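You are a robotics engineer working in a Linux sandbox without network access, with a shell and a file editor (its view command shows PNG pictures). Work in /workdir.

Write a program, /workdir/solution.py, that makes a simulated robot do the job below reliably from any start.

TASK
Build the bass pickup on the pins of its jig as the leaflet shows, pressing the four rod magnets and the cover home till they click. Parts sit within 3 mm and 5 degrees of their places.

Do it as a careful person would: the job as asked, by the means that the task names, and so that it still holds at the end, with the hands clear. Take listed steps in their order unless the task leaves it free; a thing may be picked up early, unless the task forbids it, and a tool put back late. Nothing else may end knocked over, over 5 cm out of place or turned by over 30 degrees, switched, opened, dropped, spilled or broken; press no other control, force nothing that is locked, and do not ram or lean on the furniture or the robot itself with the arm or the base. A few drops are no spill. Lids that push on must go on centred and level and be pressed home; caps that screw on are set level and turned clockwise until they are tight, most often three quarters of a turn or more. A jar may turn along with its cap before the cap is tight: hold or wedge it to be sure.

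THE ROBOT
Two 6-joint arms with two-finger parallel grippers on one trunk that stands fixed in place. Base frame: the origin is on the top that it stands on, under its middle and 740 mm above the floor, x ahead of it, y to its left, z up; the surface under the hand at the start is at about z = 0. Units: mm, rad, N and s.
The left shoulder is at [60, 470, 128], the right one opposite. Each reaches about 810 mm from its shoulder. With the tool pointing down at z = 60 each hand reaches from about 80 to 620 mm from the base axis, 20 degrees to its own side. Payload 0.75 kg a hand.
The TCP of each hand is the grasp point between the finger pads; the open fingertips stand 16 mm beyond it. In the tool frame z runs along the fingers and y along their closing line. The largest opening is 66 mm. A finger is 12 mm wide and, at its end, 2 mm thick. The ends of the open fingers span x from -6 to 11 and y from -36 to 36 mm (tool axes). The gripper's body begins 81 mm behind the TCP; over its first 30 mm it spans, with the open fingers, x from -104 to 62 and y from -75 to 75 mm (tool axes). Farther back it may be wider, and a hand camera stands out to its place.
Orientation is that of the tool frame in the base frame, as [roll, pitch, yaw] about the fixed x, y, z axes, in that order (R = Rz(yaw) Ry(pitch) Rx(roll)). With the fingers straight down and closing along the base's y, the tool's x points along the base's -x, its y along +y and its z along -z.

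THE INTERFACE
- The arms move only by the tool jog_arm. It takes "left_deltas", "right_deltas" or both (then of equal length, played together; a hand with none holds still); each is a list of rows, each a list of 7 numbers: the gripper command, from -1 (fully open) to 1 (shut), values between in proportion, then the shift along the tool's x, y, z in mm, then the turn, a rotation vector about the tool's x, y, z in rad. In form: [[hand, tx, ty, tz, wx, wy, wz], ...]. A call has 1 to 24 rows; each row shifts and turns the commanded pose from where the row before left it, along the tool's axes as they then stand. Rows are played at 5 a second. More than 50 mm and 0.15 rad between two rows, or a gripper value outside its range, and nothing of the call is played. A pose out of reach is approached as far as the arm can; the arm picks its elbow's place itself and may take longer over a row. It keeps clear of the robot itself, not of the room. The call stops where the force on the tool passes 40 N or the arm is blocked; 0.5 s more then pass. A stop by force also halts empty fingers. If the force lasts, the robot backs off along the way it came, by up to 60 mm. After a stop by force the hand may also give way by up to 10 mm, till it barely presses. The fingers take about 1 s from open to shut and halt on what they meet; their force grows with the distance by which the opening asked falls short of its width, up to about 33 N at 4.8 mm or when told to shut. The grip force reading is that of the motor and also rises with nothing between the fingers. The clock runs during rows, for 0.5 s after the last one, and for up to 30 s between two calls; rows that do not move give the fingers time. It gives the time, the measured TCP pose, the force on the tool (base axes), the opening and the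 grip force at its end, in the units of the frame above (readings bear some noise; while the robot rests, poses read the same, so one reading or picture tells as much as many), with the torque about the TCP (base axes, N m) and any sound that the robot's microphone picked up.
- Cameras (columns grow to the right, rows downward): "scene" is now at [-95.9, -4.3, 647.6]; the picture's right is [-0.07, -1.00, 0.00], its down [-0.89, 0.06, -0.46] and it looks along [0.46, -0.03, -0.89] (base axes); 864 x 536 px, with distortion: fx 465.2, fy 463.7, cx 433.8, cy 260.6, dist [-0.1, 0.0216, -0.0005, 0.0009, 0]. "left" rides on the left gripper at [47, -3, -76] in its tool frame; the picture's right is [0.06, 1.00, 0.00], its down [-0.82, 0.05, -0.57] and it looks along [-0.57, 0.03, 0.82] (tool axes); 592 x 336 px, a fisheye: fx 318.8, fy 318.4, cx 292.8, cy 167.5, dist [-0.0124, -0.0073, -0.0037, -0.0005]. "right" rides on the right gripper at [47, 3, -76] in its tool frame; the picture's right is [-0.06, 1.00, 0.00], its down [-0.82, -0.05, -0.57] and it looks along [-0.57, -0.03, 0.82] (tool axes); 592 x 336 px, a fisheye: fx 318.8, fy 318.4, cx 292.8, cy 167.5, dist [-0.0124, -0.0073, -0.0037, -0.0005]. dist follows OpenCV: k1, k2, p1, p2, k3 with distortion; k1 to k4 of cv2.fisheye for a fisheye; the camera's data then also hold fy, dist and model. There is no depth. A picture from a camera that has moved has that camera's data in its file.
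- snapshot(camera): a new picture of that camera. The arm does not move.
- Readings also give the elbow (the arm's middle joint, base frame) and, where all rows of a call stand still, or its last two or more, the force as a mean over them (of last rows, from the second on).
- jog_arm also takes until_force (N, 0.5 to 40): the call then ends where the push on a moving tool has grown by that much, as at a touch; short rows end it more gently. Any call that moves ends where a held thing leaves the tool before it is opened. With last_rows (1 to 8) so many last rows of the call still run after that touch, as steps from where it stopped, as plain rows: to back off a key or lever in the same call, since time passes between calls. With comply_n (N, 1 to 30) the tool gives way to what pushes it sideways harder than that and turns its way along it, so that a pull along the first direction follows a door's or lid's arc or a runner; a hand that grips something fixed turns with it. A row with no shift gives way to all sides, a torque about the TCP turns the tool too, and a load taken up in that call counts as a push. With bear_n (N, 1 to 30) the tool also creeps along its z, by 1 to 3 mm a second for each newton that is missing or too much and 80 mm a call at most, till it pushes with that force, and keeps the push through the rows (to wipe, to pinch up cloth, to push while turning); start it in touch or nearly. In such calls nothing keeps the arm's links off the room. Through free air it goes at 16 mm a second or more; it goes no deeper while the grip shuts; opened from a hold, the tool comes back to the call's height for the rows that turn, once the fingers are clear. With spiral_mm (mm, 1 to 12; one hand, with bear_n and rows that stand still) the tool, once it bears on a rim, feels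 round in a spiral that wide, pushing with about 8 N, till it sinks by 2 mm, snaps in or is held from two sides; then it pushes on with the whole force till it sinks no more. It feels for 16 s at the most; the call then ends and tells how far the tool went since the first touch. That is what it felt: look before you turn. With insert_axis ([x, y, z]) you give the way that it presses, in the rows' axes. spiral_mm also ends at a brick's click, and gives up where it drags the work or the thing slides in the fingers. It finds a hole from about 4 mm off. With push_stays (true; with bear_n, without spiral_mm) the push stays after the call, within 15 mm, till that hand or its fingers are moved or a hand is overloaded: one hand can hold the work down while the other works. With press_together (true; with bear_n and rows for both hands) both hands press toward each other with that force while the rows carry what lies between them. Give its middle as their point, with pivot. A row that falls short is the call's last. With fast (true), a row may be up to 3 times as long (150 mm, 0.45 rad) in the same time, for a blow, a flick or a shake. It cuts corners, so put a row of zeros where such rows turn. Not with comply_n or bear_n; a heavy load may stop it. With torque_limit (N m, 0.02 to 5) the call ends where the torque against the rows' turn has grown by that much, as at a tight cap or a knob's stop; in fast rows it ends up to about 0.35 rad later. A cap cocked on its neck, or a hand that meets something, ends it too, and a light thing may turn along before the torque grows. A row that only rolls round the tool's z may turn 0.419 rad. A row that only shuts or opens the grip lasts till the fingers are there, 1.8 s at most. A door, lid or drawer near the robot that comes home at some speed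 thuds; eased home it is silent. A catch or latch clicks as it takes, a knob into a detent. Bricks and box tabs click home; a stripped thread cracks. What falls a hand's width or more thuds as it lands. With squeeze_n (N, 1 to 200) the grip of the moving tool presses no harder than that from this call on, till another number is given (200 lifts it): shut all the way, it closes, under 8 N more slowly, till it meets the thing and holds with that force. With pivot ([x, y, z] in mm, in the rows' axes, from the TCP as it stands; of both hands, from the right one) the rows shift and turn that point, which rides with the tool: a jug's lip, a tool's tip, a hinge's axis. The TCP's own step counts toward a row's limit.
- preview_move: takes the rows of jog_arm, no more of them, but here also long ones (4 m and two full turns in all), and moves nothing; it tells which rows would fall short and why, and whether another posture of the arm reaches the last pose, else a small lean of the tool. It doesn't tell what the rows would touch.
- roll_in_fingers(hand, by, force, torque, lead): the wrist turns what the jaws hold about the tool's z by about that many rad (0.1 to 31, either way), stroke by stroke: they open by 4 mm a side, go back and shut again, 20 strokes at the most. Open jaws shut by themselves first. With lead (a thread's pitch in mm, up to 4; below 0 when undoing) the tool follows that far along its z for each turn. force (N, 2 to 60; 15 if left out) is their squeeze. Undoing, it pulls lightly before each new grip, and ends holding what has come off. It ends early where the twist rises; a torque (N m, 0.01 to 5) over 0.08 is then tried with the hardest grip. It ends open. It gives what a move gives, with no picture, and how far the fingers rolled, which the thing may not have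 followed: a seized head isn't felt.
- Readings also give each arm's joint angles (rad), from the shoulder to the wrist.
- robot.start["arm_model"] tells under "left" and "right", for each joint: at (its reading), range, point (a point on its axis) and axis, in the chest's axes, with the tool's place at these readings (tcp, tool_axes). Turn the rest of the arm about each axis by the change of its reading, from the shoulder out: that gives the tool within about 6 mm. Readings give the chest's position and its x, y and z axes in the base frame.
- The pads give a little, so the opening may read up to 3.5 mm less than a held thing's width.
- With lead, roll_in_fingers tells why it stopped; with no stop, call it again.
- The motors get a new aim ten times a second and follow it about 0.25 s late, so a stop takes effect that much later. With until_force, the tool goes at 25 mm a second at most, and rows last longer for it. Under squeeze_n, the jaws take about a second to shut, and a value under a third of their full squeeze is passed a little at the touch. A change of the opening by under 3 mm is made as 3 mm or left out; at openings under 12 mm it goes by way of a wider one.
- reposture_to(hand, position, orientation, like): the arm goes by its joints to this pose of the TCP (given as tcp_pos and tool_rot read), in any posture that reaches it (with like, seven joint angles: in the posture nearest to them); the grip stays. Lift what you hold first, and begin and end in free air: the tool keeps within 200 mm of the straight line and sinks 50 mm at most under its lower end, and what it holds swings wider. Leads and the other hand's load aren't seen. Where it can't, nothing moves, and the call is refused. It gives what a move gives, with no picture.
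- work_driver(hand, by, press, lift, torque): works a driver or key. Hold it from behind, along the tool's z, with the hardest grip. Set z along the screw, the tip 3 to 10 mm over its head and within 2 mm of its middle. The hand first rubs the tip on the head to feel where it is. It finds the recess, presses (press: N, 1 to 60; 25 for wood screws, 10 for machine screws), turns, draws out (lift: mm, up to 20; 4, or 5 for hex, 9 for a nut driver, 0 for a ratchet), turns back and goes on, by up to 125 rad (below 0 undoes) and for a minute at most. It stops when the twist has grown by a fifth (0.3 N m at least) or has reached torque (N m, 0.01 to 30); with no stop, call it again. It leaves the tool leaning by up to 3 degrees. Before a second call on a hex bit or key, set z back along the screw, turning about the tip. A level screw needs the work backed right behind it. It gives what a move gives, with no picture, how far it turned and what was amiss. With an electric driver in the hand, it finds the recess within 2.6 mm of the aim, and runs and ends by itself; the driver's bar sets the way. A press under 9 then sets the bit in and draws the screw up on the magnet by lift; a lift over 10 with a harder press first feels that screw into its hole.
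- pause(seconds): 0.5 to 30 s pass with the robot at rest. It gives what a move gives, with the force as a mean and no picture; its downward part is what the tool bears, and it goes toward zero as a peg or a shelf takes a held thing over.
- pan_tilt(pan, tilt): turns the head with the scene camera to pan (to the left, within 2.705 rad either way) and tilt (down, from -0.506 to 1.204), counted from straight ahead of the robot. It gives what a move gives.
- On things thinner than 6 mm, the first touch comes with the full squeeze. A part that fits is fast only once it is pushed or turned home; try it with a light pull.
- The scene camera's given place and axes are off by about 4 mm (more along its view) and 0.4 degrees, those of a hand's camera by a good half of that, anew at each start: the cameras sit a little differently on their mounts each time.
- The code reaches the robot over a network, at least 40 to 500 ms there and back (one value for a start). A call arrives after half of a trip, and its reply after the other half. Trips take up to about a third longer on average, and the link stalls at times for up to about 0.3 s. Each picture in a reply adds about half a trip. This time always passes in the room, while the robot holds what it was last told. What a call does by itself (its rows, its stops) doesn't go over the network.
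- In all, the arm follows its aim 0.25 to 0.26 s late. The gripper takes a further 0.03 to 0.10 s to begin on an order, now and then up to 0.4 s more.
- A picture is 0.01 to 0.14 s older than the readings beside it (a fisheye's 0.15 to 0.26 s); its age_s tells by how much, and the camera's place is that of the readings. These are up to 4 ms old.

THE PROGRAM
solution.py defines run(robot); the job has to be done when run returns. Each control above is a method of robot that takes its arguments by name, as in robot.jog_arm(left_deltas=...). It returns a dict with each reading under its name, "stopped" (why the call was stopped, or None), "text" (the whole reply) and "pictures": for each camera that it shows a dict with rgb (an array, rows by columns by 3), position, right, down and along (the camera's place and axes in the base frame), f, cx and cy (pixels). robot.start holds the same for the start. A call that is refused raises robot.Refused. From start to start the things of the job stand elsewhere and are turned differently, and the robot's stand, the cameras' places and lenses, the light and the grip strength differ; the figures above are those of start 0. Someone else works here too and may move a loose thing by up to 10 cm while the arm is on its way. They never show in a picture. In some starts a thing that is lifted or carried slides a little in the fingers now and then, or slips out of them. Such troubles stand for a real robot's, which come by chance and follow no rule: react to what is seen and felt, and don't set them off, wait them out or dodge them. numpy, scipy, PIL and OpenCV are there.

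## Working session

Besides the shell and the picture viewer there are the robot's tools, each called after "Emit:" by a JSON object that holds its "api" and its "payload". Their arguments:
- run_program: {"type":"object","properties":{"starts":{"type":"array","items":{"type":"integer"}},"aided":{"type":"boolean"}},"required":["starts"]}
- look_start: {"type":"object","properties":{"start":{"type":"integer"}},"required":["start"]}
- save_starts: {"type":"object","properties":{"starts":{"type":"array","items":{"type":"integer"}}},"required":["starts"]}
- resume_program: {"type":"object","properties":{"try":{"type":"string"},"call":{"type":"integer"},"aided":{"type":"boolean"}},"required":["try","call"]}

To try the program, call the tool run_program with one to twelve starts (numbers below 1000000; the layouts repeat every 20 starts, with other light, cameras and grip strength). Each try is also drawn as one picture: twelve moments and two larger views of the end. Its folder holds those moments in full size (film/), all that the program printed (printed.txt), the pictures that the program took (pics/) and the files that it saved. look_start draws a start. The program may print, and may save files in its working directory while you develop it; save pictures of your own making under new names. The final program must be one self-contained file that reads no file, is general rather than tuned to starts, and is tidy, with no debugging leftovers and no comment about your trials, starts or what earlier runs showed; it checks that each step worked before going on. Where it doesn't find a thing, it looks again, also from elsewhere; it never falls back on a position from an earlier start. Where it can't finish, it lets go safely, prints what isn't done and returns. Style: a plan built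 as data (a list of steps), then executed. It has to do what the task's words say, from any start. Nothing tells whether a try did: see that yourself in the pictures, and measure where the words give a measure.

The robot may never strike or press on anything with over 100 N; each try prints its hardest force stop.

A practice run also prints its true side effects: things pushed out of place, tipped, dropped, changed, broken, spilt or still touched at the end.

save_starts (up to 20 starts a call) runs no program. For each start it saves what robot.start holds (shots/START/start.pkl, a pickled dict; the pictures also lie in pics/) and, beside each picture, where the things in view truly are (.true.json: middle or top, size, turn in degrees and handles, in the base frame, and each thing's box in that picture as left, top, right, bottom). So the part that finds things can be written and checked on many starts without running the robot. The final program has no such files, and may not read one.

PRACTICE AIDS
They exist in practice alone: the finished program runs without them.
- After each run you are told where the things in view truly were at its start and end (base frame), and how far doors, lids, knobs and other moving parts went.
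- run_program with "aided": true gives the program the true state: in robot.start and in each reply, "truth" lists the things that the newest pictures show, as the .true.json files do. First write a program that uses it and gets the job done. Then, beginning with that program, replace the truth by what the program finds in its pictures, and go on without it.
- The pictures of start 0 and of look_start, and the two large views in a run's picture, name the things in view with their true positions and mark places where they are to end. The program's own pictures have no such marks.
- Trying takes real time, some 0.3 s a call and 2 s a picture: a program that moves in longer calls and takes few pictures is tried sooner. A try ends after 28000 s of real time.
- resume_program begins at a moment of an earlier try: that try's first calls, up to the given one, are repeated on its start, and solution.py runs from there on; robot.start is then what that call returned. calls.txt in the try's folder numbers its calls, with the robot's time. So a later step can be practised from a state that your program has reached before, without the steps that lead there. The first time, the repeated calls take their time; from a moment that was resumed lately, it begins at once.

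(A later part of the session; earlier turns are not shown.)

```bash
cd /workdir/dev; wc -l p*.py devtail.py; cat p11_job.py
```

```text
  210 p10_grasp.py
  350 p11_job.py
  161 p1_geom.py
  118 p2_shapes.py
  148 p3_view.py
   75 p4_parts.py
   66 p5_chart.py
   80 p6_survey.py
  115 p7_bench.py
  331 p8_arm.py
  139 p9_eyes.py
   28 plot.py
   74 devtail.py
 1895 total


# ---------------------------------------------------------------- the job

class Guide(namedtuple("Guide", "entry caught free spirals")):
    """The heights over a seat at which its guides meet the part, hold it, and can be left to lead it home;
    and for each go at the seat the width of the spiral in which it is felt for, if it is."""


class Step(namedtuple("Step", "name kind along height guide push clicks")):
    """A part, its seat on the jig, how it is led there, and the push that it takes."""

    @property
    def seat(self):
        return flat(self.along, 0, self.height, 0)


BY_FEEL, BY_SIGHT = (2, 2.5, 3, 3.5), (0, 0, 0, 2, 2.5, 3)

PLAN = [
    Step("long plate onto the pins", LONG_PLATE, 0, BAR_TOP, Guide(8, 5, 2.5, BY_FEEL), 6, False),
    *[Step(f"magnet {number} pressed into the long plate", MAGNET, hole, BAR_TOP + MAGNET_LENGTH / 2,
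           Guide(2, -1, -np.inf, BY_FEEL), 9, True) for number, hole in enumerate(reversed(HOLES), 1)],
    Step("coil round the magnets", COIL, 0, BAR_TOP + 2, Guide(17, 13, 5, BY_SIGHT), 5, False),
    Step("short plate onto the magnets", SHORT_PLATE, 0, BAR_TOP + 13, Guide(6, 0, 5.85, BY_SIGHT), 5, False),
    Step("cover pressed on", COVER, 0, BAR_TOP + 2, Guide(13, 0, 8, BY_SIGHT), 28, True),
]

Offer = namedtuple("Offer", "arm goal snaps pops")


class Builder:
    """Carries out the steps of a plan."""

    ATTEMPTS, PRESSES = 12, 3
    SEARCH_POSTURES = np.array([[1.15, 0.1, 1.45, 0, 1.6, 0], [0.8, 0.25, 1.2, 0, 1.8, 0], [0.6, -0.2, 1.8, 0, 1.6, 0]])

    def __init__(self, robot):
        self.survey = Survey(robot.start)
        self.bench = Bench(self.survey)
        self.eyes = Eyes(robot, self.bench)
        self.arms = [Arm(robot, hand, self.bench) for hand in HANDS]
        self.planner = Planner(self.arms, self.bench)
        self.offer = None
        self.unheard = 0

    def wanted(self, steps):
        kinds = [LEAFLET, BOARD, RACK] + sorted((step.kind for step in steps), key=PARTS.index)
        return {kind: kinds.count(kind) for kind in kinds}

    def prepare(self, steps):
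        """Finds the jig and the things, and learns how far off each hand's readings are."""
        for arm in self.arms:
            arm.park()
        self.eyes.find_jig()
        self.eyes.look_over(self.wanted(steps))
        for arm in self.arms:
            self.calibrate(arm)
            arm.park()

    def lookouts(self, arm, room):
        """The motors' angles for views of the jig from all sides, with so much room round the hand."""
        obstacles = self.bench.obstacles()
        for heading, lean in product(range(0, 360, 30), (-35, -15, 0, 20, 42)):
            rotation = tool_axes(heading * DEG, lean * DEG)
            for distance in (86, 106, 126):
                q = arm.angles(frame(self.survey.jig[:3, 3] + 25 * UP - rotation @ [-15, 0, distance], rotation))
                if arm.chain.slack(q) > 0.1 and obstacles.room(arm.balls(q, WIDEST)) > room:
                    yield (heading, lean), q
                    break

    def calibrate(self, arm):
        """Looks at the jig from where the most is to be learnt, till four looks have fitted."""
        used, good = set(), 0
        for count in range(10):
            here = arm.chain.joints(arm.command)

            def worth(lookout):
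                (_, lean), q = lookout
                gain = np.linalg.slogdet(self.survey.doubt(self.survey.expect(arm.hand, q)[1]))[1]
                return (gain if good else -abs(lean) * DEG) - 0.15 * np.abs(q - here).max()
            for name, q in sorted(self.lookouts(arm, 24 if good else 32), key=worth, reverse=True):
                way = name not in used and arm.way_to(q)
                used.add(name)
                if way:
                    arm.follow(way + way[-1:])
                    good += self.eyes.sight_jig(arm, max(0.72 - 0.06 * (count - good), 0.5))
                    break
            if good == 4:
                return
        raise Trouble(f"the {arm.hand} hand does not make out the jig")

    def search(self, kind):
        """Looks for a part that the head does not see from the hands, high over the bench."""
        for arm, posture in product(self.arms, self.SEARCH_POSTURES):
            way = not self.bench.all(kind) and arm.way_to(posture)
            if way:
                arm.follow(way + way[-1:])
                self.eyes.look_for(arm, kind)
                arm.park()

    def choose(self, step):
        """The cheapest move toward a step that the robot agrees to, and the way to its start."""
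        things = self.bench.all(step.kind)
        if not things:
            raise Trouble(f"no {step.kind.name} is to be seen")
        ways = {}
        for move in islice(self.planner.moves(things, step.seat), 60):
            arm, tool, end = move.grasp.arm, move.grasp.tool(move.thing), self.planner.destination(move)
            if move.grasp not in ways:
                reached = [arm.as_read(pose) for pose in (backed_off(tool, HOVER), shifted(tool, 3 * UP))]
                ways[move.grasp] = arm.allows(reached) and arm.way_to(arm.chain.joints(reached[0]))
            if ways[move.grasp] and arm.allows([arm.as_read(shifted(end, lift * UP)) for lift in (HOVER, 3)]):
                return move, ways[move.grasp]
        raise Trouble(f"neither hand can get at the {step.kind.name}")

    def spot(self, arm, thing):
        """Looks at a thing from the hand, and raises Trouble if it is no longer there."""
        view = arm.look()
        if not self.eyes.sight(arm, thing, view, self.bench.solids(thing)):
            self.eyes.misses.append(thing.place)
            self.bench.things.remove(thing)
            raise Trouble(f"the {thing.kind.name} is not where it was")
        return view

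    def fetch(self, move, way):
        """Takes the thing and lifts it."""
        thing, grasp, arm = move.thing, move.grasp, move.grasp.arm
        planned = grasp.cost(thing, self.bench.obstacles(thing))
        arm.follow(way)
        view = self.spot(arm, thing)
        for other in self.bench.things:
            if other is not thing and other.kind is not LEAFLET and other.gap(thing.place) < thing.kind.length / 2 + 15:
                self.eyes.sight(arm, other, view, self.bench.solids(other))
        cost, grasp = self.planner.fitted(grasp, thing, self.bench.obstacles(thing), not isinstance(move.goal, Thing))
        if cost > planned + 2:
            raise Trouble(f"the hand has less room at the {thing.kind.name} than it seemed")
        span = grasp.span(thing.kind)
        arm.asked = span + grasp.gap
        arm.go(backed_off(grasp.tool(thing), 22))
        self.spot(arm, thing)
        tool = grasp.tool(thing)
        if bite_of(thing) == 0:
            arm.touch(tool, gate=12 if grasp.gap < 14 else 4, aim=0.6 if grasp.gap < 14 else 1.0, beyond=4)
        else:
            arm.steer(tool, unit(tool[:3, 3] - backed_off(tool, 1)[:3, 3]), 0.7, 0.5, 7)
        thing.spread = thing.spread + spread_of([0.7, 0.7, 0], [0, 0, 1])
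        self.eyes.sight(arm, thing, arm.look(), self.bench.solids(thing))
        miss = offset(arm.pose, grasp.tool(thing))
        if miss[2] > 5.5 or norm(miss[:2]) > 5:
            raise Trouble(f"the fingers did not get round the {thing.kind.name}")
        arm.grip(0, 8)
        if not span - 4 < arm.opening < span + 1.5:
            raise Trouble(f"the fingers did not close on the {thing.kind.name}")
        self.bench.things.remove(thing)
        hold = inverse(arm.pose) @ thing.pose
        hold = hold if grasp.endwise else squared(thing.kind, hold)
        arm.take(Thing(thing.kind, hold, spread_of(1.5, [0.5, 2, 0.5])), grasp)
        arm.go(shifted(arm.pose, 50 * UP), 0.5)
        return grasp

    def lay_down(self, arm, tool):
        """Sets the load on the mat with the tool at about the given pose."""
        arm.travel(shifted(tool, HOVER * UP))
        arm.go(shifted(tool, 14 * UP))
        arm.touch(tool, gate=0, aim=3, beyond=8)
        arm.let_go()

    def aim(self, arm, work, goal):
        """Looks at the load and the jig; gives the tool's pose that has the load at its goal on the jig."""
        view = arm.look()
        self.eyes.sight_load(arm, view)
        self.eyes.sight(arm, work, view)
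        return work.pose @ goal @ inverse(upright_hold(arm.load.kind, arm.load.pose))

    def seat(self, step, arm, goal):
        """Brings the load into its seat's guides, and raises Trouble if it will not go in."""
        work, entry = self.bench.work(), step.guide.entry
        self.eyes.sight_load(arm, arm.look())
        tool = work.pose @ goal @ inverse(upright_hold(step.kind, arm.load.pose))
        arm.travel(shifted(tool, (entry + 32) * UP))
        self.offer = Offer(arm, goal, self.bench.snaps, self.bench.pops)
        for width in step.guide.spirals:
            tool = self.aim(arm, work, goal)
            arm.go(shifted(tool, (entry + 16) * UP))
            arm.go(shifted(tool, (entry + 8) * UP))
            if self.insert(step, arm, work, goal, width):
                return
            arm.rise(tool[2, 3] + entry + 4 - arm.pose[2, 3])
        raise Trouble(f"the {step.kind.name} does not go into its seat")

    def has_clicked(self):
        return self.bench.snaps > self.offer.snaps

    def insert(self, step, arm, work, goal, width):
        """One go at the seat from just over it: by sight, then by feel; tells whether the load can be let go."""
        guide, force = step.guide, min(step.push, 9)
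        arm.touch(self.aim(arm, work, goal), gate=guide.entry + 2.2)
        felt, pushes = False, 0
        while not (step.clicks and self.has_clicked()):
            miss = offset(arm.pose, self.aim(arm, work, goal))
            highest = miss[2] + max(norm(miss[3:5]) - DEG, 0) * step.kind.length / 2
            if highest < guide.free + bool(pushes) and norm(miss[:2]) < 2.5:
                break
            stuck = miss[2] > (max(guide.caught, 0.5) + 1.5 if felt else guide.caught)
            if pushes == 3 or stuck and (felt or not width) or norm(miss[:2]) > 3 or miss[2] > guide.entry + 4:
                return False
            if stuck:
                arm.feel_in(width, force)
                felt = True
            else:
                arm.push(force + 3 * pushes)
                pushes += 1
        return True

    def sight_offer(self, step):
        """The pose of the part in its seat's guides as seen from where a hand is or from elsewhere, or None."""
        arm = next((arm for arm in self.arms if not arm.parked), self.offer.arm)
        seat = step.kind, self.offer.goal, step.guide.entry
        pose = None if arm.parked else self.eyes.sight_seated(arm, *seat)
        if pose is None:
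            lookouts = [q for (_, lean), q in self.lookouts(arm, 20) if lean >= 0]
            for q in sorted(lookouts, key=lambda q: norm(q - arm.chain.joints(arm.command)))[2:12:3]:
                way = pose is None and arm.way_to(q)
                if way:
                    arm.asked = WIDEST
                    arm.follow(way + way[-1:])
                    pose = self.eyes.sight_seated(arm, *seat)
        return pose

    def check(self, step):
        """Presses on the part that was left in the guides till it is home; tells whether it is, and records it."""
        goal = self.offer.goal
        for presses in range(self.PRESSES + 1):
            pose = self.sight_offer(step)
            if step.clicks and self.has_clicked():
                home = pose is not None or self.bench.pops == self.offer.pops
            else:
                home = pose is not None and is_near(pose, goal) and (not step.clicks or presses == self.PRESSES)
            if home or pose is None or presses == self.PRESSES:
                break
            self.press(Thing(step.kind, goal), step.push + 2 * presses, max(offset(pose, goal)[2], 0))
        if home:
            play = offset(pose, goal) * [1, 1, 0, 0, 0, 1] if step.kind is COIL else np.zeros(6)
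            self.bench.built.append(Thing(step.kind, nudged(goal, play)))
        self.offer = None
        return home

    def press(self, part, force, proud=0.0):
        """Presses a part into its seat with the fingertips: shut on a magnet, else astride the magnets' row."""
        self.clear_hands()
        jig = self.survey.jig
        top, heading, opening = (MAGNET_LENGTH / 2, np.pi / 2, 0) if part.kind is MAGNET else (part.kind.height, 0, 17)
        for _, arm, tool in self.planner.pressings(apply(jig, part.place + top * UP), yaw_of(jig) + heading, opening):
            way = arm.way_to(arm.angles(shifted(tool, HOVER * UP)))
            if way:
                break
        else:
            raise Trouble("no hand can press on the work")
        arm.follow(way)
        work = self.bench.work()
        self.eyes.sight(arm, work, arm.look(), moved_solids(part.solids(), shifted(jig, proud * UP)))
        tool = work.pose @ inverse(jig) @ tool
        arm.grip(opening, 7)
        arm.go(shifted(tool, (proud + 12) * UP))
        arm.touch(tool, gate=proud + 4, aim=0.8)
        arm.push(min(force, 30))
        arm.go(shifted(arm.pose, HOVER * UP), 0.5)
        arm.grip(WIDEST, 6)

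    def mend(self):
        """Presses on the parts that click, till as many as have come loose are heard to go home again."""
        clicking = [(step, part) for step, part in zip(PLAN, self.bench.built) if step.clicks]

        def lacking():
            return len(clicking) - (self.bench.snaps - self.bench.pops) - self.unheard
        for more, (step, part) in product((3, 8), sorted(clicking[::-1], key=lambda entry: entry[0].push)):
            if lacking() > 0:
                self.press(part, step.push + more)
        if lacking() > 0:
            print("a part was pressed again and again, but its click was not heard")
            self.unheard += lacking()

    def attempt(self, steps):
        """Moves one thing toward the first of the steps; tells whether that step is done."""
        step = steps[0]
        if self.offer:
            return self.check(step)
        self.eyes.look_over(self.wanted(steps), step.kind)
        self.search(step.kind)
        move, way = self.choose(step)
        self.planner.tried.append((move.grasp, move.thing.place))
        grasp = self.fetch(move, way)
        if isinstance(move.goal, Thing):
            self.lay_down(grasp.arm, grasp.toward(move.goal).tool(move.goal))
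            self.bench.things.append(move.goal)
            return False
        self.seat(step, grasp.arm, move.goal)
        grasp.arm.let_go()
        return self.check(step)

    def clear_hands(self):
        """Lays down what the hands still hold, and parks them."""
        for arm in self.arms:
            if not arm.parked:
                if arm.load:
                    arm.rise(15)
                    arm.go(shifted(arm.pose, 30 * UP), 0.5)
                    self.lay_down(arm, self.planner.refuge(arm))
                    self.offer = None
                elif arm.pose[2, 3] < 75:
                    arm.let_go()
                arm.asked = WIDEST
                arm.park()

    def carry_out(self, steps):
        """Does the first of the steps, and raises Trouble if it cannot."""
        done, trouble = False, None
        for _ in range(self.ATTEMPTS):
            try:
                self.clear_hands()
                if not self.offer:
                    self.mend()
                    self.clear_hands()
                if done:
                    return
                done = self.attempt(steps)
            except Trouble as error:
                trouble = error
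                print(f"{steps[0].name}: {error}")
        raise Trouble(f"gave up after {self.ATTEMPTS} attempts ({trouble})")

    def give_up(self):
        """Leaves the hands empty and clear, or at least open where they are."""
        try:
            self.clear_hands()
        except Trouble as error:
            print(f"the hands are not clear: {error}")


def run(robot):
    builder, steps = Builder(robot), list(PLAN)
    try:
        builder.prepare(steps)
        while steps:
            builder.carry_out(steps)
            print("done:", steps.pop(0).name)
    except Trouble as error:
        print(f"stopped: {error}; not done: {', '.join(step.name for step in steps)}")
        builder.give_up()
```

```bash
cd /workdir/dev; cat p9_eyes.py p10_grasp.py
```

```text
# ---------------------------------------------------------------- looking

def is_near(pose, seat, height=1.6, tilt=4 * DEG):
    """Whether a part is in line with its seat, and no higher and no more tilted than given."""
    miss = offset(pose, seat)
    return norm(miss[:2]) < 2.5 and -1.6 < miss[2] < height and norm(miss[3:5]) < tilt


class Eyes:
    """Keeps the bench's record in step with what the cameras show."""

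    HEAD_TURNS = [(0.0, 1.05), (-0.5, 1.0), (0.5, 1.0)]

    def __init__(self, robot, bench):
        self.robot, self.bench, self.survey = robot, bench, bench.survey
        self.head = None
        self.misses = []

    def scene_chart(self, head):
        """A chart of the scene camera's picture, brought in line with the survey."""
        if head != self.head:
            self.robot.pan_tilt(pan=head[0], tilt=head[1])
            self.head = head
        self.robot.pause(seconds=0.5)
        view = View(self.robot.snapshot(camera="scene")["pictures"]["scene"])
        view.pose = shifted(view.pose, (self.survey.jig - self.survey.first_jig)[:3, 3] * [1, 1, 0])
        return Chart(view, [(0, self.bench.far_edge), (-600, 600)])

    def find_jig(self):
        for head in self.HEAD_TURNS:
            chart = self.scene_chart(head)
            for merit, pose in chart.find(JIG)[:1]:
                if merit > 0.3:
                    self.bench.far_edge = chart.far_edge()
                    self.survey.first_jig = flat(*pose[:2, 3], 0, yaw_of(pose) % np.pi)
                    return
        raise Trouble("the jig is not to be seen")

    def levels(self, kind):
        """The heights that a thing may lie at, each with the floor beside it, the usual one first."""
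        others = [(height, height) for height in (0, BOARD.height, JIG.height, BAR_TOP + 1)]
        return [(RIB_TOP, BOARD.height)] + others if kind in (LONG_PLATE, SHORT_PLATE) else others

    def seek(self, chart, kind, count, blockers=()):
        """Adds to the record the things of a kind that the chart shows, till it has so many."""
        found = []
        for rank, (base, floor) in enumerate(self.levels(kind) if kind in PARTS else [(0, 0)]):
            if len(self.bench.all(kind)) + sum(merit > 0.6 for merit, _ in found) >= count:
                break
            for merit, pose in chart.find(kind, base, count + 4):
                thing = Thing(kind, pose, floor=floor)
                merit -= 0.1 * bool(rank) + 0.1 * sum(norm((pose[:3, 3] - miss)[:2]) < 12 for miss in self.misses)
                if kind not in PARTS or self.is_plausible(thing, chart.camera[:3, 3], blockers):
                    found.append((merit, thing))
        for merit, thing in sorted(found, key=lambda entry: -entry[0]):
            same = self.bench.all(kind)
            if merit > 0.35 and len(same) < count and all(norm(thing.place - other.place) > 13 for other in same):
                self.bench.things.append(thing)

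    def is_plausible(self, thing, eye, blockers):
        """Whether something carries the thing, nothing else takes its place, and nothing hides it from the eye."""
        middle = thing.place + UP * (1 if thing.kind is MAGNET else 4)
        under, inside = self.bench.obstacles().gaps([(*thing.place[:2], thing.floor - 2), middle])
        screws = apply(self.survey.jig, [(x, y, JIG.height) for x, y in SCREWS])
        return ((thing.floor == 0 or under < 1) and inside > 0
                and np.linalg.norm(screws - thing.place, axis=1).min() > 11
                and not hidden(middle[None], eye, self.bench.work().solids() + list(blockers), 2.5)[0])

    def look_over(self, wanted, needed=None):
        """Finds the wanted numbers of things afresh, and turns the head too if the needed kind is lacking."""
        before, self.bench.things = self.bench.things, []
        for head in self.HEAD_TURNS:
            chart = self.scene_chart(head)
            for kind, count in wanted.items():
                self.seek(chart, kind, count)
            if needed is None or self.bench.all(needed):
                break
        for thing, old in product(self.bench.things, before):
            if thing.is_like(old):
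                thing.pose = old.pose
        self.bench.things += [thing for thing in before if thing.kind not in PARTS and not self.bench.all(thing.kind)]

    def look_for(self, arm, kind):
        """Seeks one thing of a kind in a picture from the hand."""
        view = arm.look()
        chart = Chart(view, [(0, self.bench.far_edge), (-600, 600)])
        self.seek(chart, kind, 1, moved_solids(arm.blockers(), view.pose))

    def sight_jig(self, arm, least):
        """Adds a sighting of the jig to the survey, if its match is good enough."""
        view = arm.look()
        prior, rates = self.survey.expect(arm.hand, view.angles)
        spread = self.survey.doubt(rates)
        fit = view.locate(self.bench.work().shape, prior, spread, arm.blockers(), 4, 3)
        if fit.match > least:
            self.survey.add(arm.hand, view.angles, fit, prior, spread)
        return fit.match > least

    def sight(self, arm, thing, view, others=()):
        """Mends a thing's pose by a picture from the hand; gives the match, or zero if the thing is not there."""
        axes = in_axes(view.pose[:3, :3])
        spread = axes @ (thing.spread + JITTER) @ axes.T
        blockers = arm.blockers() + moved_solids(others, inverse(view.pose))
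        fit = view.locate(thing.shape, inverse(view.pose) @ thing.pose, spread, blockers, 3, 2)
        if fit.match < (0.27 if thing.kind is MAGNET else 0.42):
            return 0.0
        thing.pose = view.pose @ fit.pose
        thing.spread = axes.T @ np.linalg.inv(np.linalg.inv(spread) + fit.information) @ axes
        return fit.match

    def sight_load(self, arm, view):
        """Mends the pose of what the hand holds, which may have slid; raises Trouble if it is not there."""
        if not arm.load:
            raise Trouble("the part has slipped out of the fingers")
        load, mount = arm.load, self.survey.mount(arm.hand)
        axes = in_axes(mount[:3, :3])
        fingers = moved_solids(finger_solids(load.kind.width + 2), inverse(mount)) if load.kind is not MAGNET else []
        still, slid = (view.locate(load.shape, inverse(mount) @ load.pose, axes @ spread @ axes.T, fingers, 3, 2)
                       for spread in (load.spread, spread_of([5, 1, 5], [0.5, 10, 0.5])))
        fit = slid if slid.match > still.match + 0.07 else still
        if max(still.match, slid.match) < 0.25:
            raise Trouble(f"the {load.kind.name} is not seen in the hand")
        if fit.match > 0.38:
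            load.pose, load.spread = mount @ fit.pose, spread_of(0.4, [0.4, 1.0, 0.4])

    def sight_seated(self, arm, kind, goal, entry):
        """The pose on the jig of a part that is seen in its seat, or over it up to the entry's height; or None."""
        view, work = arm.look(), self.bench.work()
        if not self.sight(arm, work, view, Thing(kind, work.pose @ goal).solids()):
            return None
        found = [(0.0, None)]
        for lift in (0.0, 0.6 * entry):
            part = Thing(kind, shifted(work.pose @ goal, lift * UP), spread_of([1.5, 1.5, 1 + lift / 3], 2 + lift / 3))
            match = self.sight(arm, part, view, work.solids() if kind is MAGNET else ())
            found.append((match - 0.05 * bool(lift), inverse(work.pose) @ part.pose))
        pose = max(found, key=lambda option: option[0])[1]
        return pose if pose is not None and is_near(pose, goal, entry + 1.5, 12 * DEG) else None


# ---------------------------------------------------------------- grasps

HOVER = 45.0


def heading_of(thing):
    axis = thing.pose[:3, 2 if thing.kind is MAGNET else 0]
    return np.arctan2(axis[1], axis[0])


def tips_at(point, heading, lean):
    """The tool's pose that has the lowest part of the fingertips at a point."""
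    rotation = tool_axes(heading, lean)
    corners = np.array([[x, 0, FINGERTIP] for x in TIP_CORNERS]) @ rotation.T
    share = 0.5 + 0.5 * np.clip(lean / (25 * DEG), -1, 1)
    tip = share * corners[0] + (1 - share) * corners[1]
    return frame(point - np.r_[tip[:2], corners[:, 2].min()], rotation)


class Grasp(namedtuple("Grasp", "arm heading lean roll along gap endwise")):
    """A way to take a thing: the tool's heading, lean and roll, how far from the middle, and the jaws' spare room."""

    def span(self, kind):
        return kind.length if self.endwise else kind.width

    def tool(self, thing):
        heading = self.heading + wrap(heading_of(thing) + self.endwise * np.pi / 2 - self.heading, np.pi)
        ahead, bite = about_z(heading)[:, 0], bite_of(thing)
        if self.roll:
            bite = min(bite, 1.5) + ((self.span(thing.kind) + self.gap) / 2 + 2) * abs(np.sin(self.roll))
        point = thing.place + self.along * ahead + (bite - thing.kind.lying[2, 3]) * UP
        return frame(point, turn(self.roll * ahead)) @ tips_at(np.zeros(3), heading, self.lean)

    def toward(self, thing):
        """The same hold on the thing as it lies elsewhere."""
        return self._replace(heading=heading_of(thing) + self.endwise * np.pi / 2, gap=8 if self.roll else 14)

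    def cost(self, thing, obstacles):
        tool = self.tool(thing)
        poses = [shifted(tool, 3 * UP), backed_off(tool, HOVER)]
        return strain(self.arm, poses, self.span(thing.kind) + self.gap, obstacles, -4) + (14 - self.gap) / 20


def bite_of(thing):
    """How far over the thing's foot the fingertips are to be."""
    on_ribs = thing.place[2] - thing.kind.lying[2, 3] > thing.floor + 5
    return thing.kind.bite if on_ribs else max(thing.kind.bite, 0.0)


def squared(kind, hold):
    """A thing's pose in the tool's axes once the jaws have centred it and turned it in line."""
    axis = hold[:3, 2 if kind is MAGNET else 0]
    return frame(hold[:3, 3] * [1, 0, 1], turn(np.cross(axis, unit(axis * [1, 0, 1]))) @ hold[:3, :3])


def upright_hold(kind, hold):
    """A held thing's pose in the tool's axes, turned so that its top is up and its x toward the heading."""
    if kind is MAGNET:
        top = hold[:3, 2] * np.sign(hold[:3, 2] @ [1, 0, -1])
        ahead = unit(np.cross([0, 1, 0], top))
    else:
        top, ahead = hold[:3, 2], hold[:3, 0] * -np.sign(hold[0, 0])
    return frame(hold[:3, 3], np.array([ahead, np.cross(top, ahead), top]).T)


def strain(arm, poses, opening, obstacles, least_room=0.0):
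    """What it costs the arm to take the poses; infinite where it cannot."""
    cost = 0.0
    for pose in poses:
        q = arm.angles(pose)
        if arm.chain.slack(q) < 0.04:
            return np.inf
        room = obstacles.room(arm.balls(q, opening))
        if room < least_room:
            return np.inf
        cramp = max(0, 1 - room / 2) ** 2 + max(0, q[2] - 2.4)
        cost = max(cost, 0.08 / (arm.chain.slack(q) + 0.02) + abs(q[3]) / 4 + cramp)
    return cost


Move = namedtuple("Move", "cost thing grasp goal")


def cheapest(options):
    """The possible options, each with its cost in first place, in the order of their costs."""
    return sorted((option for option in options if option[0] < np.inf), key=lambda option: option[0])


class Planner:
    """Chooses who takes which thing, how, and whether it first has to be laid down somewhere handier."""

    FLAT_LEANS = (0, 10, -10, 20, -20, 30, -30, 40, -40, 50, -50)
    MAGNET_LEANS = (-40, -45, -35, -50)

    def __init__(self, arms, bench):
        self.arms, self.bench = arms, bench
        self.tried = []

    def staleness(self, grasp, thing):
        """A cost for a grasp like those that have been tried on the thing before, to no avail."""
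        return sum(0.3 + 0.5 * (abs(wrap(old.heading - grasp.heading)) < 0.5) + 0.3 * (old.lean == grasp.lean)
                   for old, place in self.tried if old.arm is grasp.arm and norm(place - thing.place) < 12)

    def fitted(self, grasp, thing, obstacles, to_seat):
        """The cost and the grasp with the opening and the place along the thing that suit its neighbours best."""
        best = np.inf, grasp
        shifts = (0,) if to_seat and thing.kind is MAGNET else (0, -4, 4)
        for shift, gap in product(shifts, (8, 4) if grasp.roll else (14, 8, 4)):
            option = grasp._replace(along=grasp.along + shift, gap=gap)
            if abs(option.along) <= max(6, (thing.kind.length - thing.kind.width) / 2):
                cost = option.cost(thing, obstacles) + abs(shift) / 20
                best = min(best, (cost, option), key=lambda entry: entry[0])
                if grasp.arm.angles(option.tool(thing)) is None or cost < 1:
                    break
        return best

    def grasps(self, thing, to_seat):
        """The grasps that suit a thing where it lies, each with its cost."""
        quarters, leans, rolls, alongs = (0, 2), self.FLAT_LEANS, (0,), (0,)
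        if to_seat and thing.kind is MAGNET:
            leans, alongs = self.MAGNET_LEANS, (-6,)
        elif not to_seat:
            rolls = (0, -12, 12) if thing.kind.height > 4 else rolls
            quarters, alongs = (range(4), alongs) if thing.kind is MAGNET else (quarters, (0, -20, 20))
        obstacles = self.bench.obstacles(thing)
        for arm, quarter, lean, roll, along in product(self.arms, quarters, leans, rolls, alongs):
            grasp = Grasp(arm, heading_of(thing) + quarter * np.pi / 2, lean * DEG, roll * DEG, along, 14, quarter % 2)
            cost, grasp = self.fitted(grasp, thing, obstacles, to_seat)
            if cost < np.inf and not (roll and grasp.endwise):
                cost += abs(lean - leans[0]) * DEG + abs(roll) / 15 + abs(along - alongs[0]) / 20
                yield cost + 0.5 * grasp.endwise + self.staleness(grasp, thing), grasp

    def seating(self, thing, grasp, seat):
        """The cheapest turn of the seat for a grasp, as cost and pose on the jig."""
        hold = upright_hold(thing.kind, inverse(grasp.tool(thing)) @ thing.pose)
        obstacles = self.bench.obstacles(thing)
        options = []
        for yaw in np.arange(0, 360, 15 if thing.kind is MAGNET else 180) * DEG:
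            goal = seat @ flat(0, 0, 0, yaw)
            tool = self.bench.survey.jig @ goal @ inverse(hold)
            poses = [shifted(tool, UP), shifted(tool, HOVER * UP), backed_off(tool, HOVER)]
            cost = strain(grasp.arm, poses, thing.kind.width + (0 if thing.kind is MAGNET else 6), obstacles)
            options.append((cost + 0.4 * abs(np.sin(yaw)), goal))
        return min(options, key=lambda option: option[0])

    def direct_moves(self, things, seat, seatings):
        """The ways to bring one of the things straight to the seat, the cheapest first."""
        moves = []
        for thing in things:
            for cost, grasp in self.grasps(thing, True):
                key = grasp.arm, grasp.lean
                if key not in seatings:
                    seatings[key] = self.seating(thing, grasp, seat)
                moves.append(Move(cost + seatings[key][0], thing, grasp, seatings[key][1]))
        return cheapest(moves)

    def free_spots(self, thing):
        """Places on the mat with room for the thing and the hand, the roomiest first."""
        grid = np.array(list(product(range(200, 441, 30), range(-300, 301, 30), [6.0])))
        room = Obstacles(self.bench.solids(thing) + self.bench.robot_solids).gaps(grid) - thing.kind.length / 2
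        merit = np.minimum(room, 50) - 0.1 * np.linalg.norm(grid - self.bench.survey.jig[:3, 3], axis=1)
        return [grid[i, :2] for i in np.argsort(-merit) if room[i] > 12]

    def layings(self, thing):
        """The thing as it might lie at free spots, for each heading of the hand."""
        return [Thing(thing.kind, flat(*spot, 0, heading) @ thing.kind.lying)
                for spot in self.free_spots(thing)[:24:2] for heading in np.arange(0, 360, 30) * DEG]

    def staging_moves(self, things, seat):
        """The ways to lay one of the things down where it can be taken to the seat, the cheapest first."""
        moves, seatings = [], {}
        for thing in things:
            onward = {laid: self.direct_moves([laid], seat, seatings) for laid in self.layings(thing)}
            obstacles = self.bench.obstacles(thing)
            for cost, grasp in cheapest(self.grasps(thing, False))[:14]:
                options = [Move(cost + grasp.toward(laid).cost(laid, obstacles) + 2 * ways[0].cost, thing, grasp, laid)
                           for laid, ways in onward.items() if ways]
                moves += cheapest(options)[:2]
        return cheapest(moves)

    def moves(self, things, seat):
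        """The easy direct moves, then the hard ones and those by way of a handier place."""
        direct = self.direct_moves(things, seat, {})
        yield from [move for move in direct if move.cost < 2.2]
        hard = [move._replace(cost=2 * move.cost) for move in direct if move.cost >= 2.2]
        yield from cheapest(hard + self.staging_moves(things, seat))

    def destination(self, move):
        """The tool's pose at the end of a move."""
        if isinstance(move.goal, Thing):
            return move.grasp.toward(move.goal).tool(move.goal)
        hold = upright_hold(move.thing.kind, inverse(move.grasp.tool(move.thing)) @ move.thing.pose)
        return self.bench.survey.jig @ move.goal @ inverse(hold)

    def refuge(self, arm):
        """A pose of the tool that lays its load on the mat as it was taken up."""
        obstacles = self.bench.obstacles()
        laid = min(self.layings(arm.load), key=lambda laid: arm.grasp.toward(laid).cost(laid, obstacles))
        return arm.grasp.toward(laid).tool(laid)

    def pressings(self, point, heading, opening):
        """Arms with poses that put their fingertips on a point of the work, the easiest and most upright first."""
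        obstacles, options = self.bench.obstacles(), []
        for arm, about, lean in product(self.arms, (0, np.pi), (0, 15, -15, 30)):
            tool = tips_at(point, heading + about, lean * DEG)
            cost = strain(arm, [shifted(tool, 5 * UP), shifted(tool, HOVER * UP)], opening, obstacles)
            options.append((cost + abs(lean) / 15, arm, tool))
        return cheapest(options)
```

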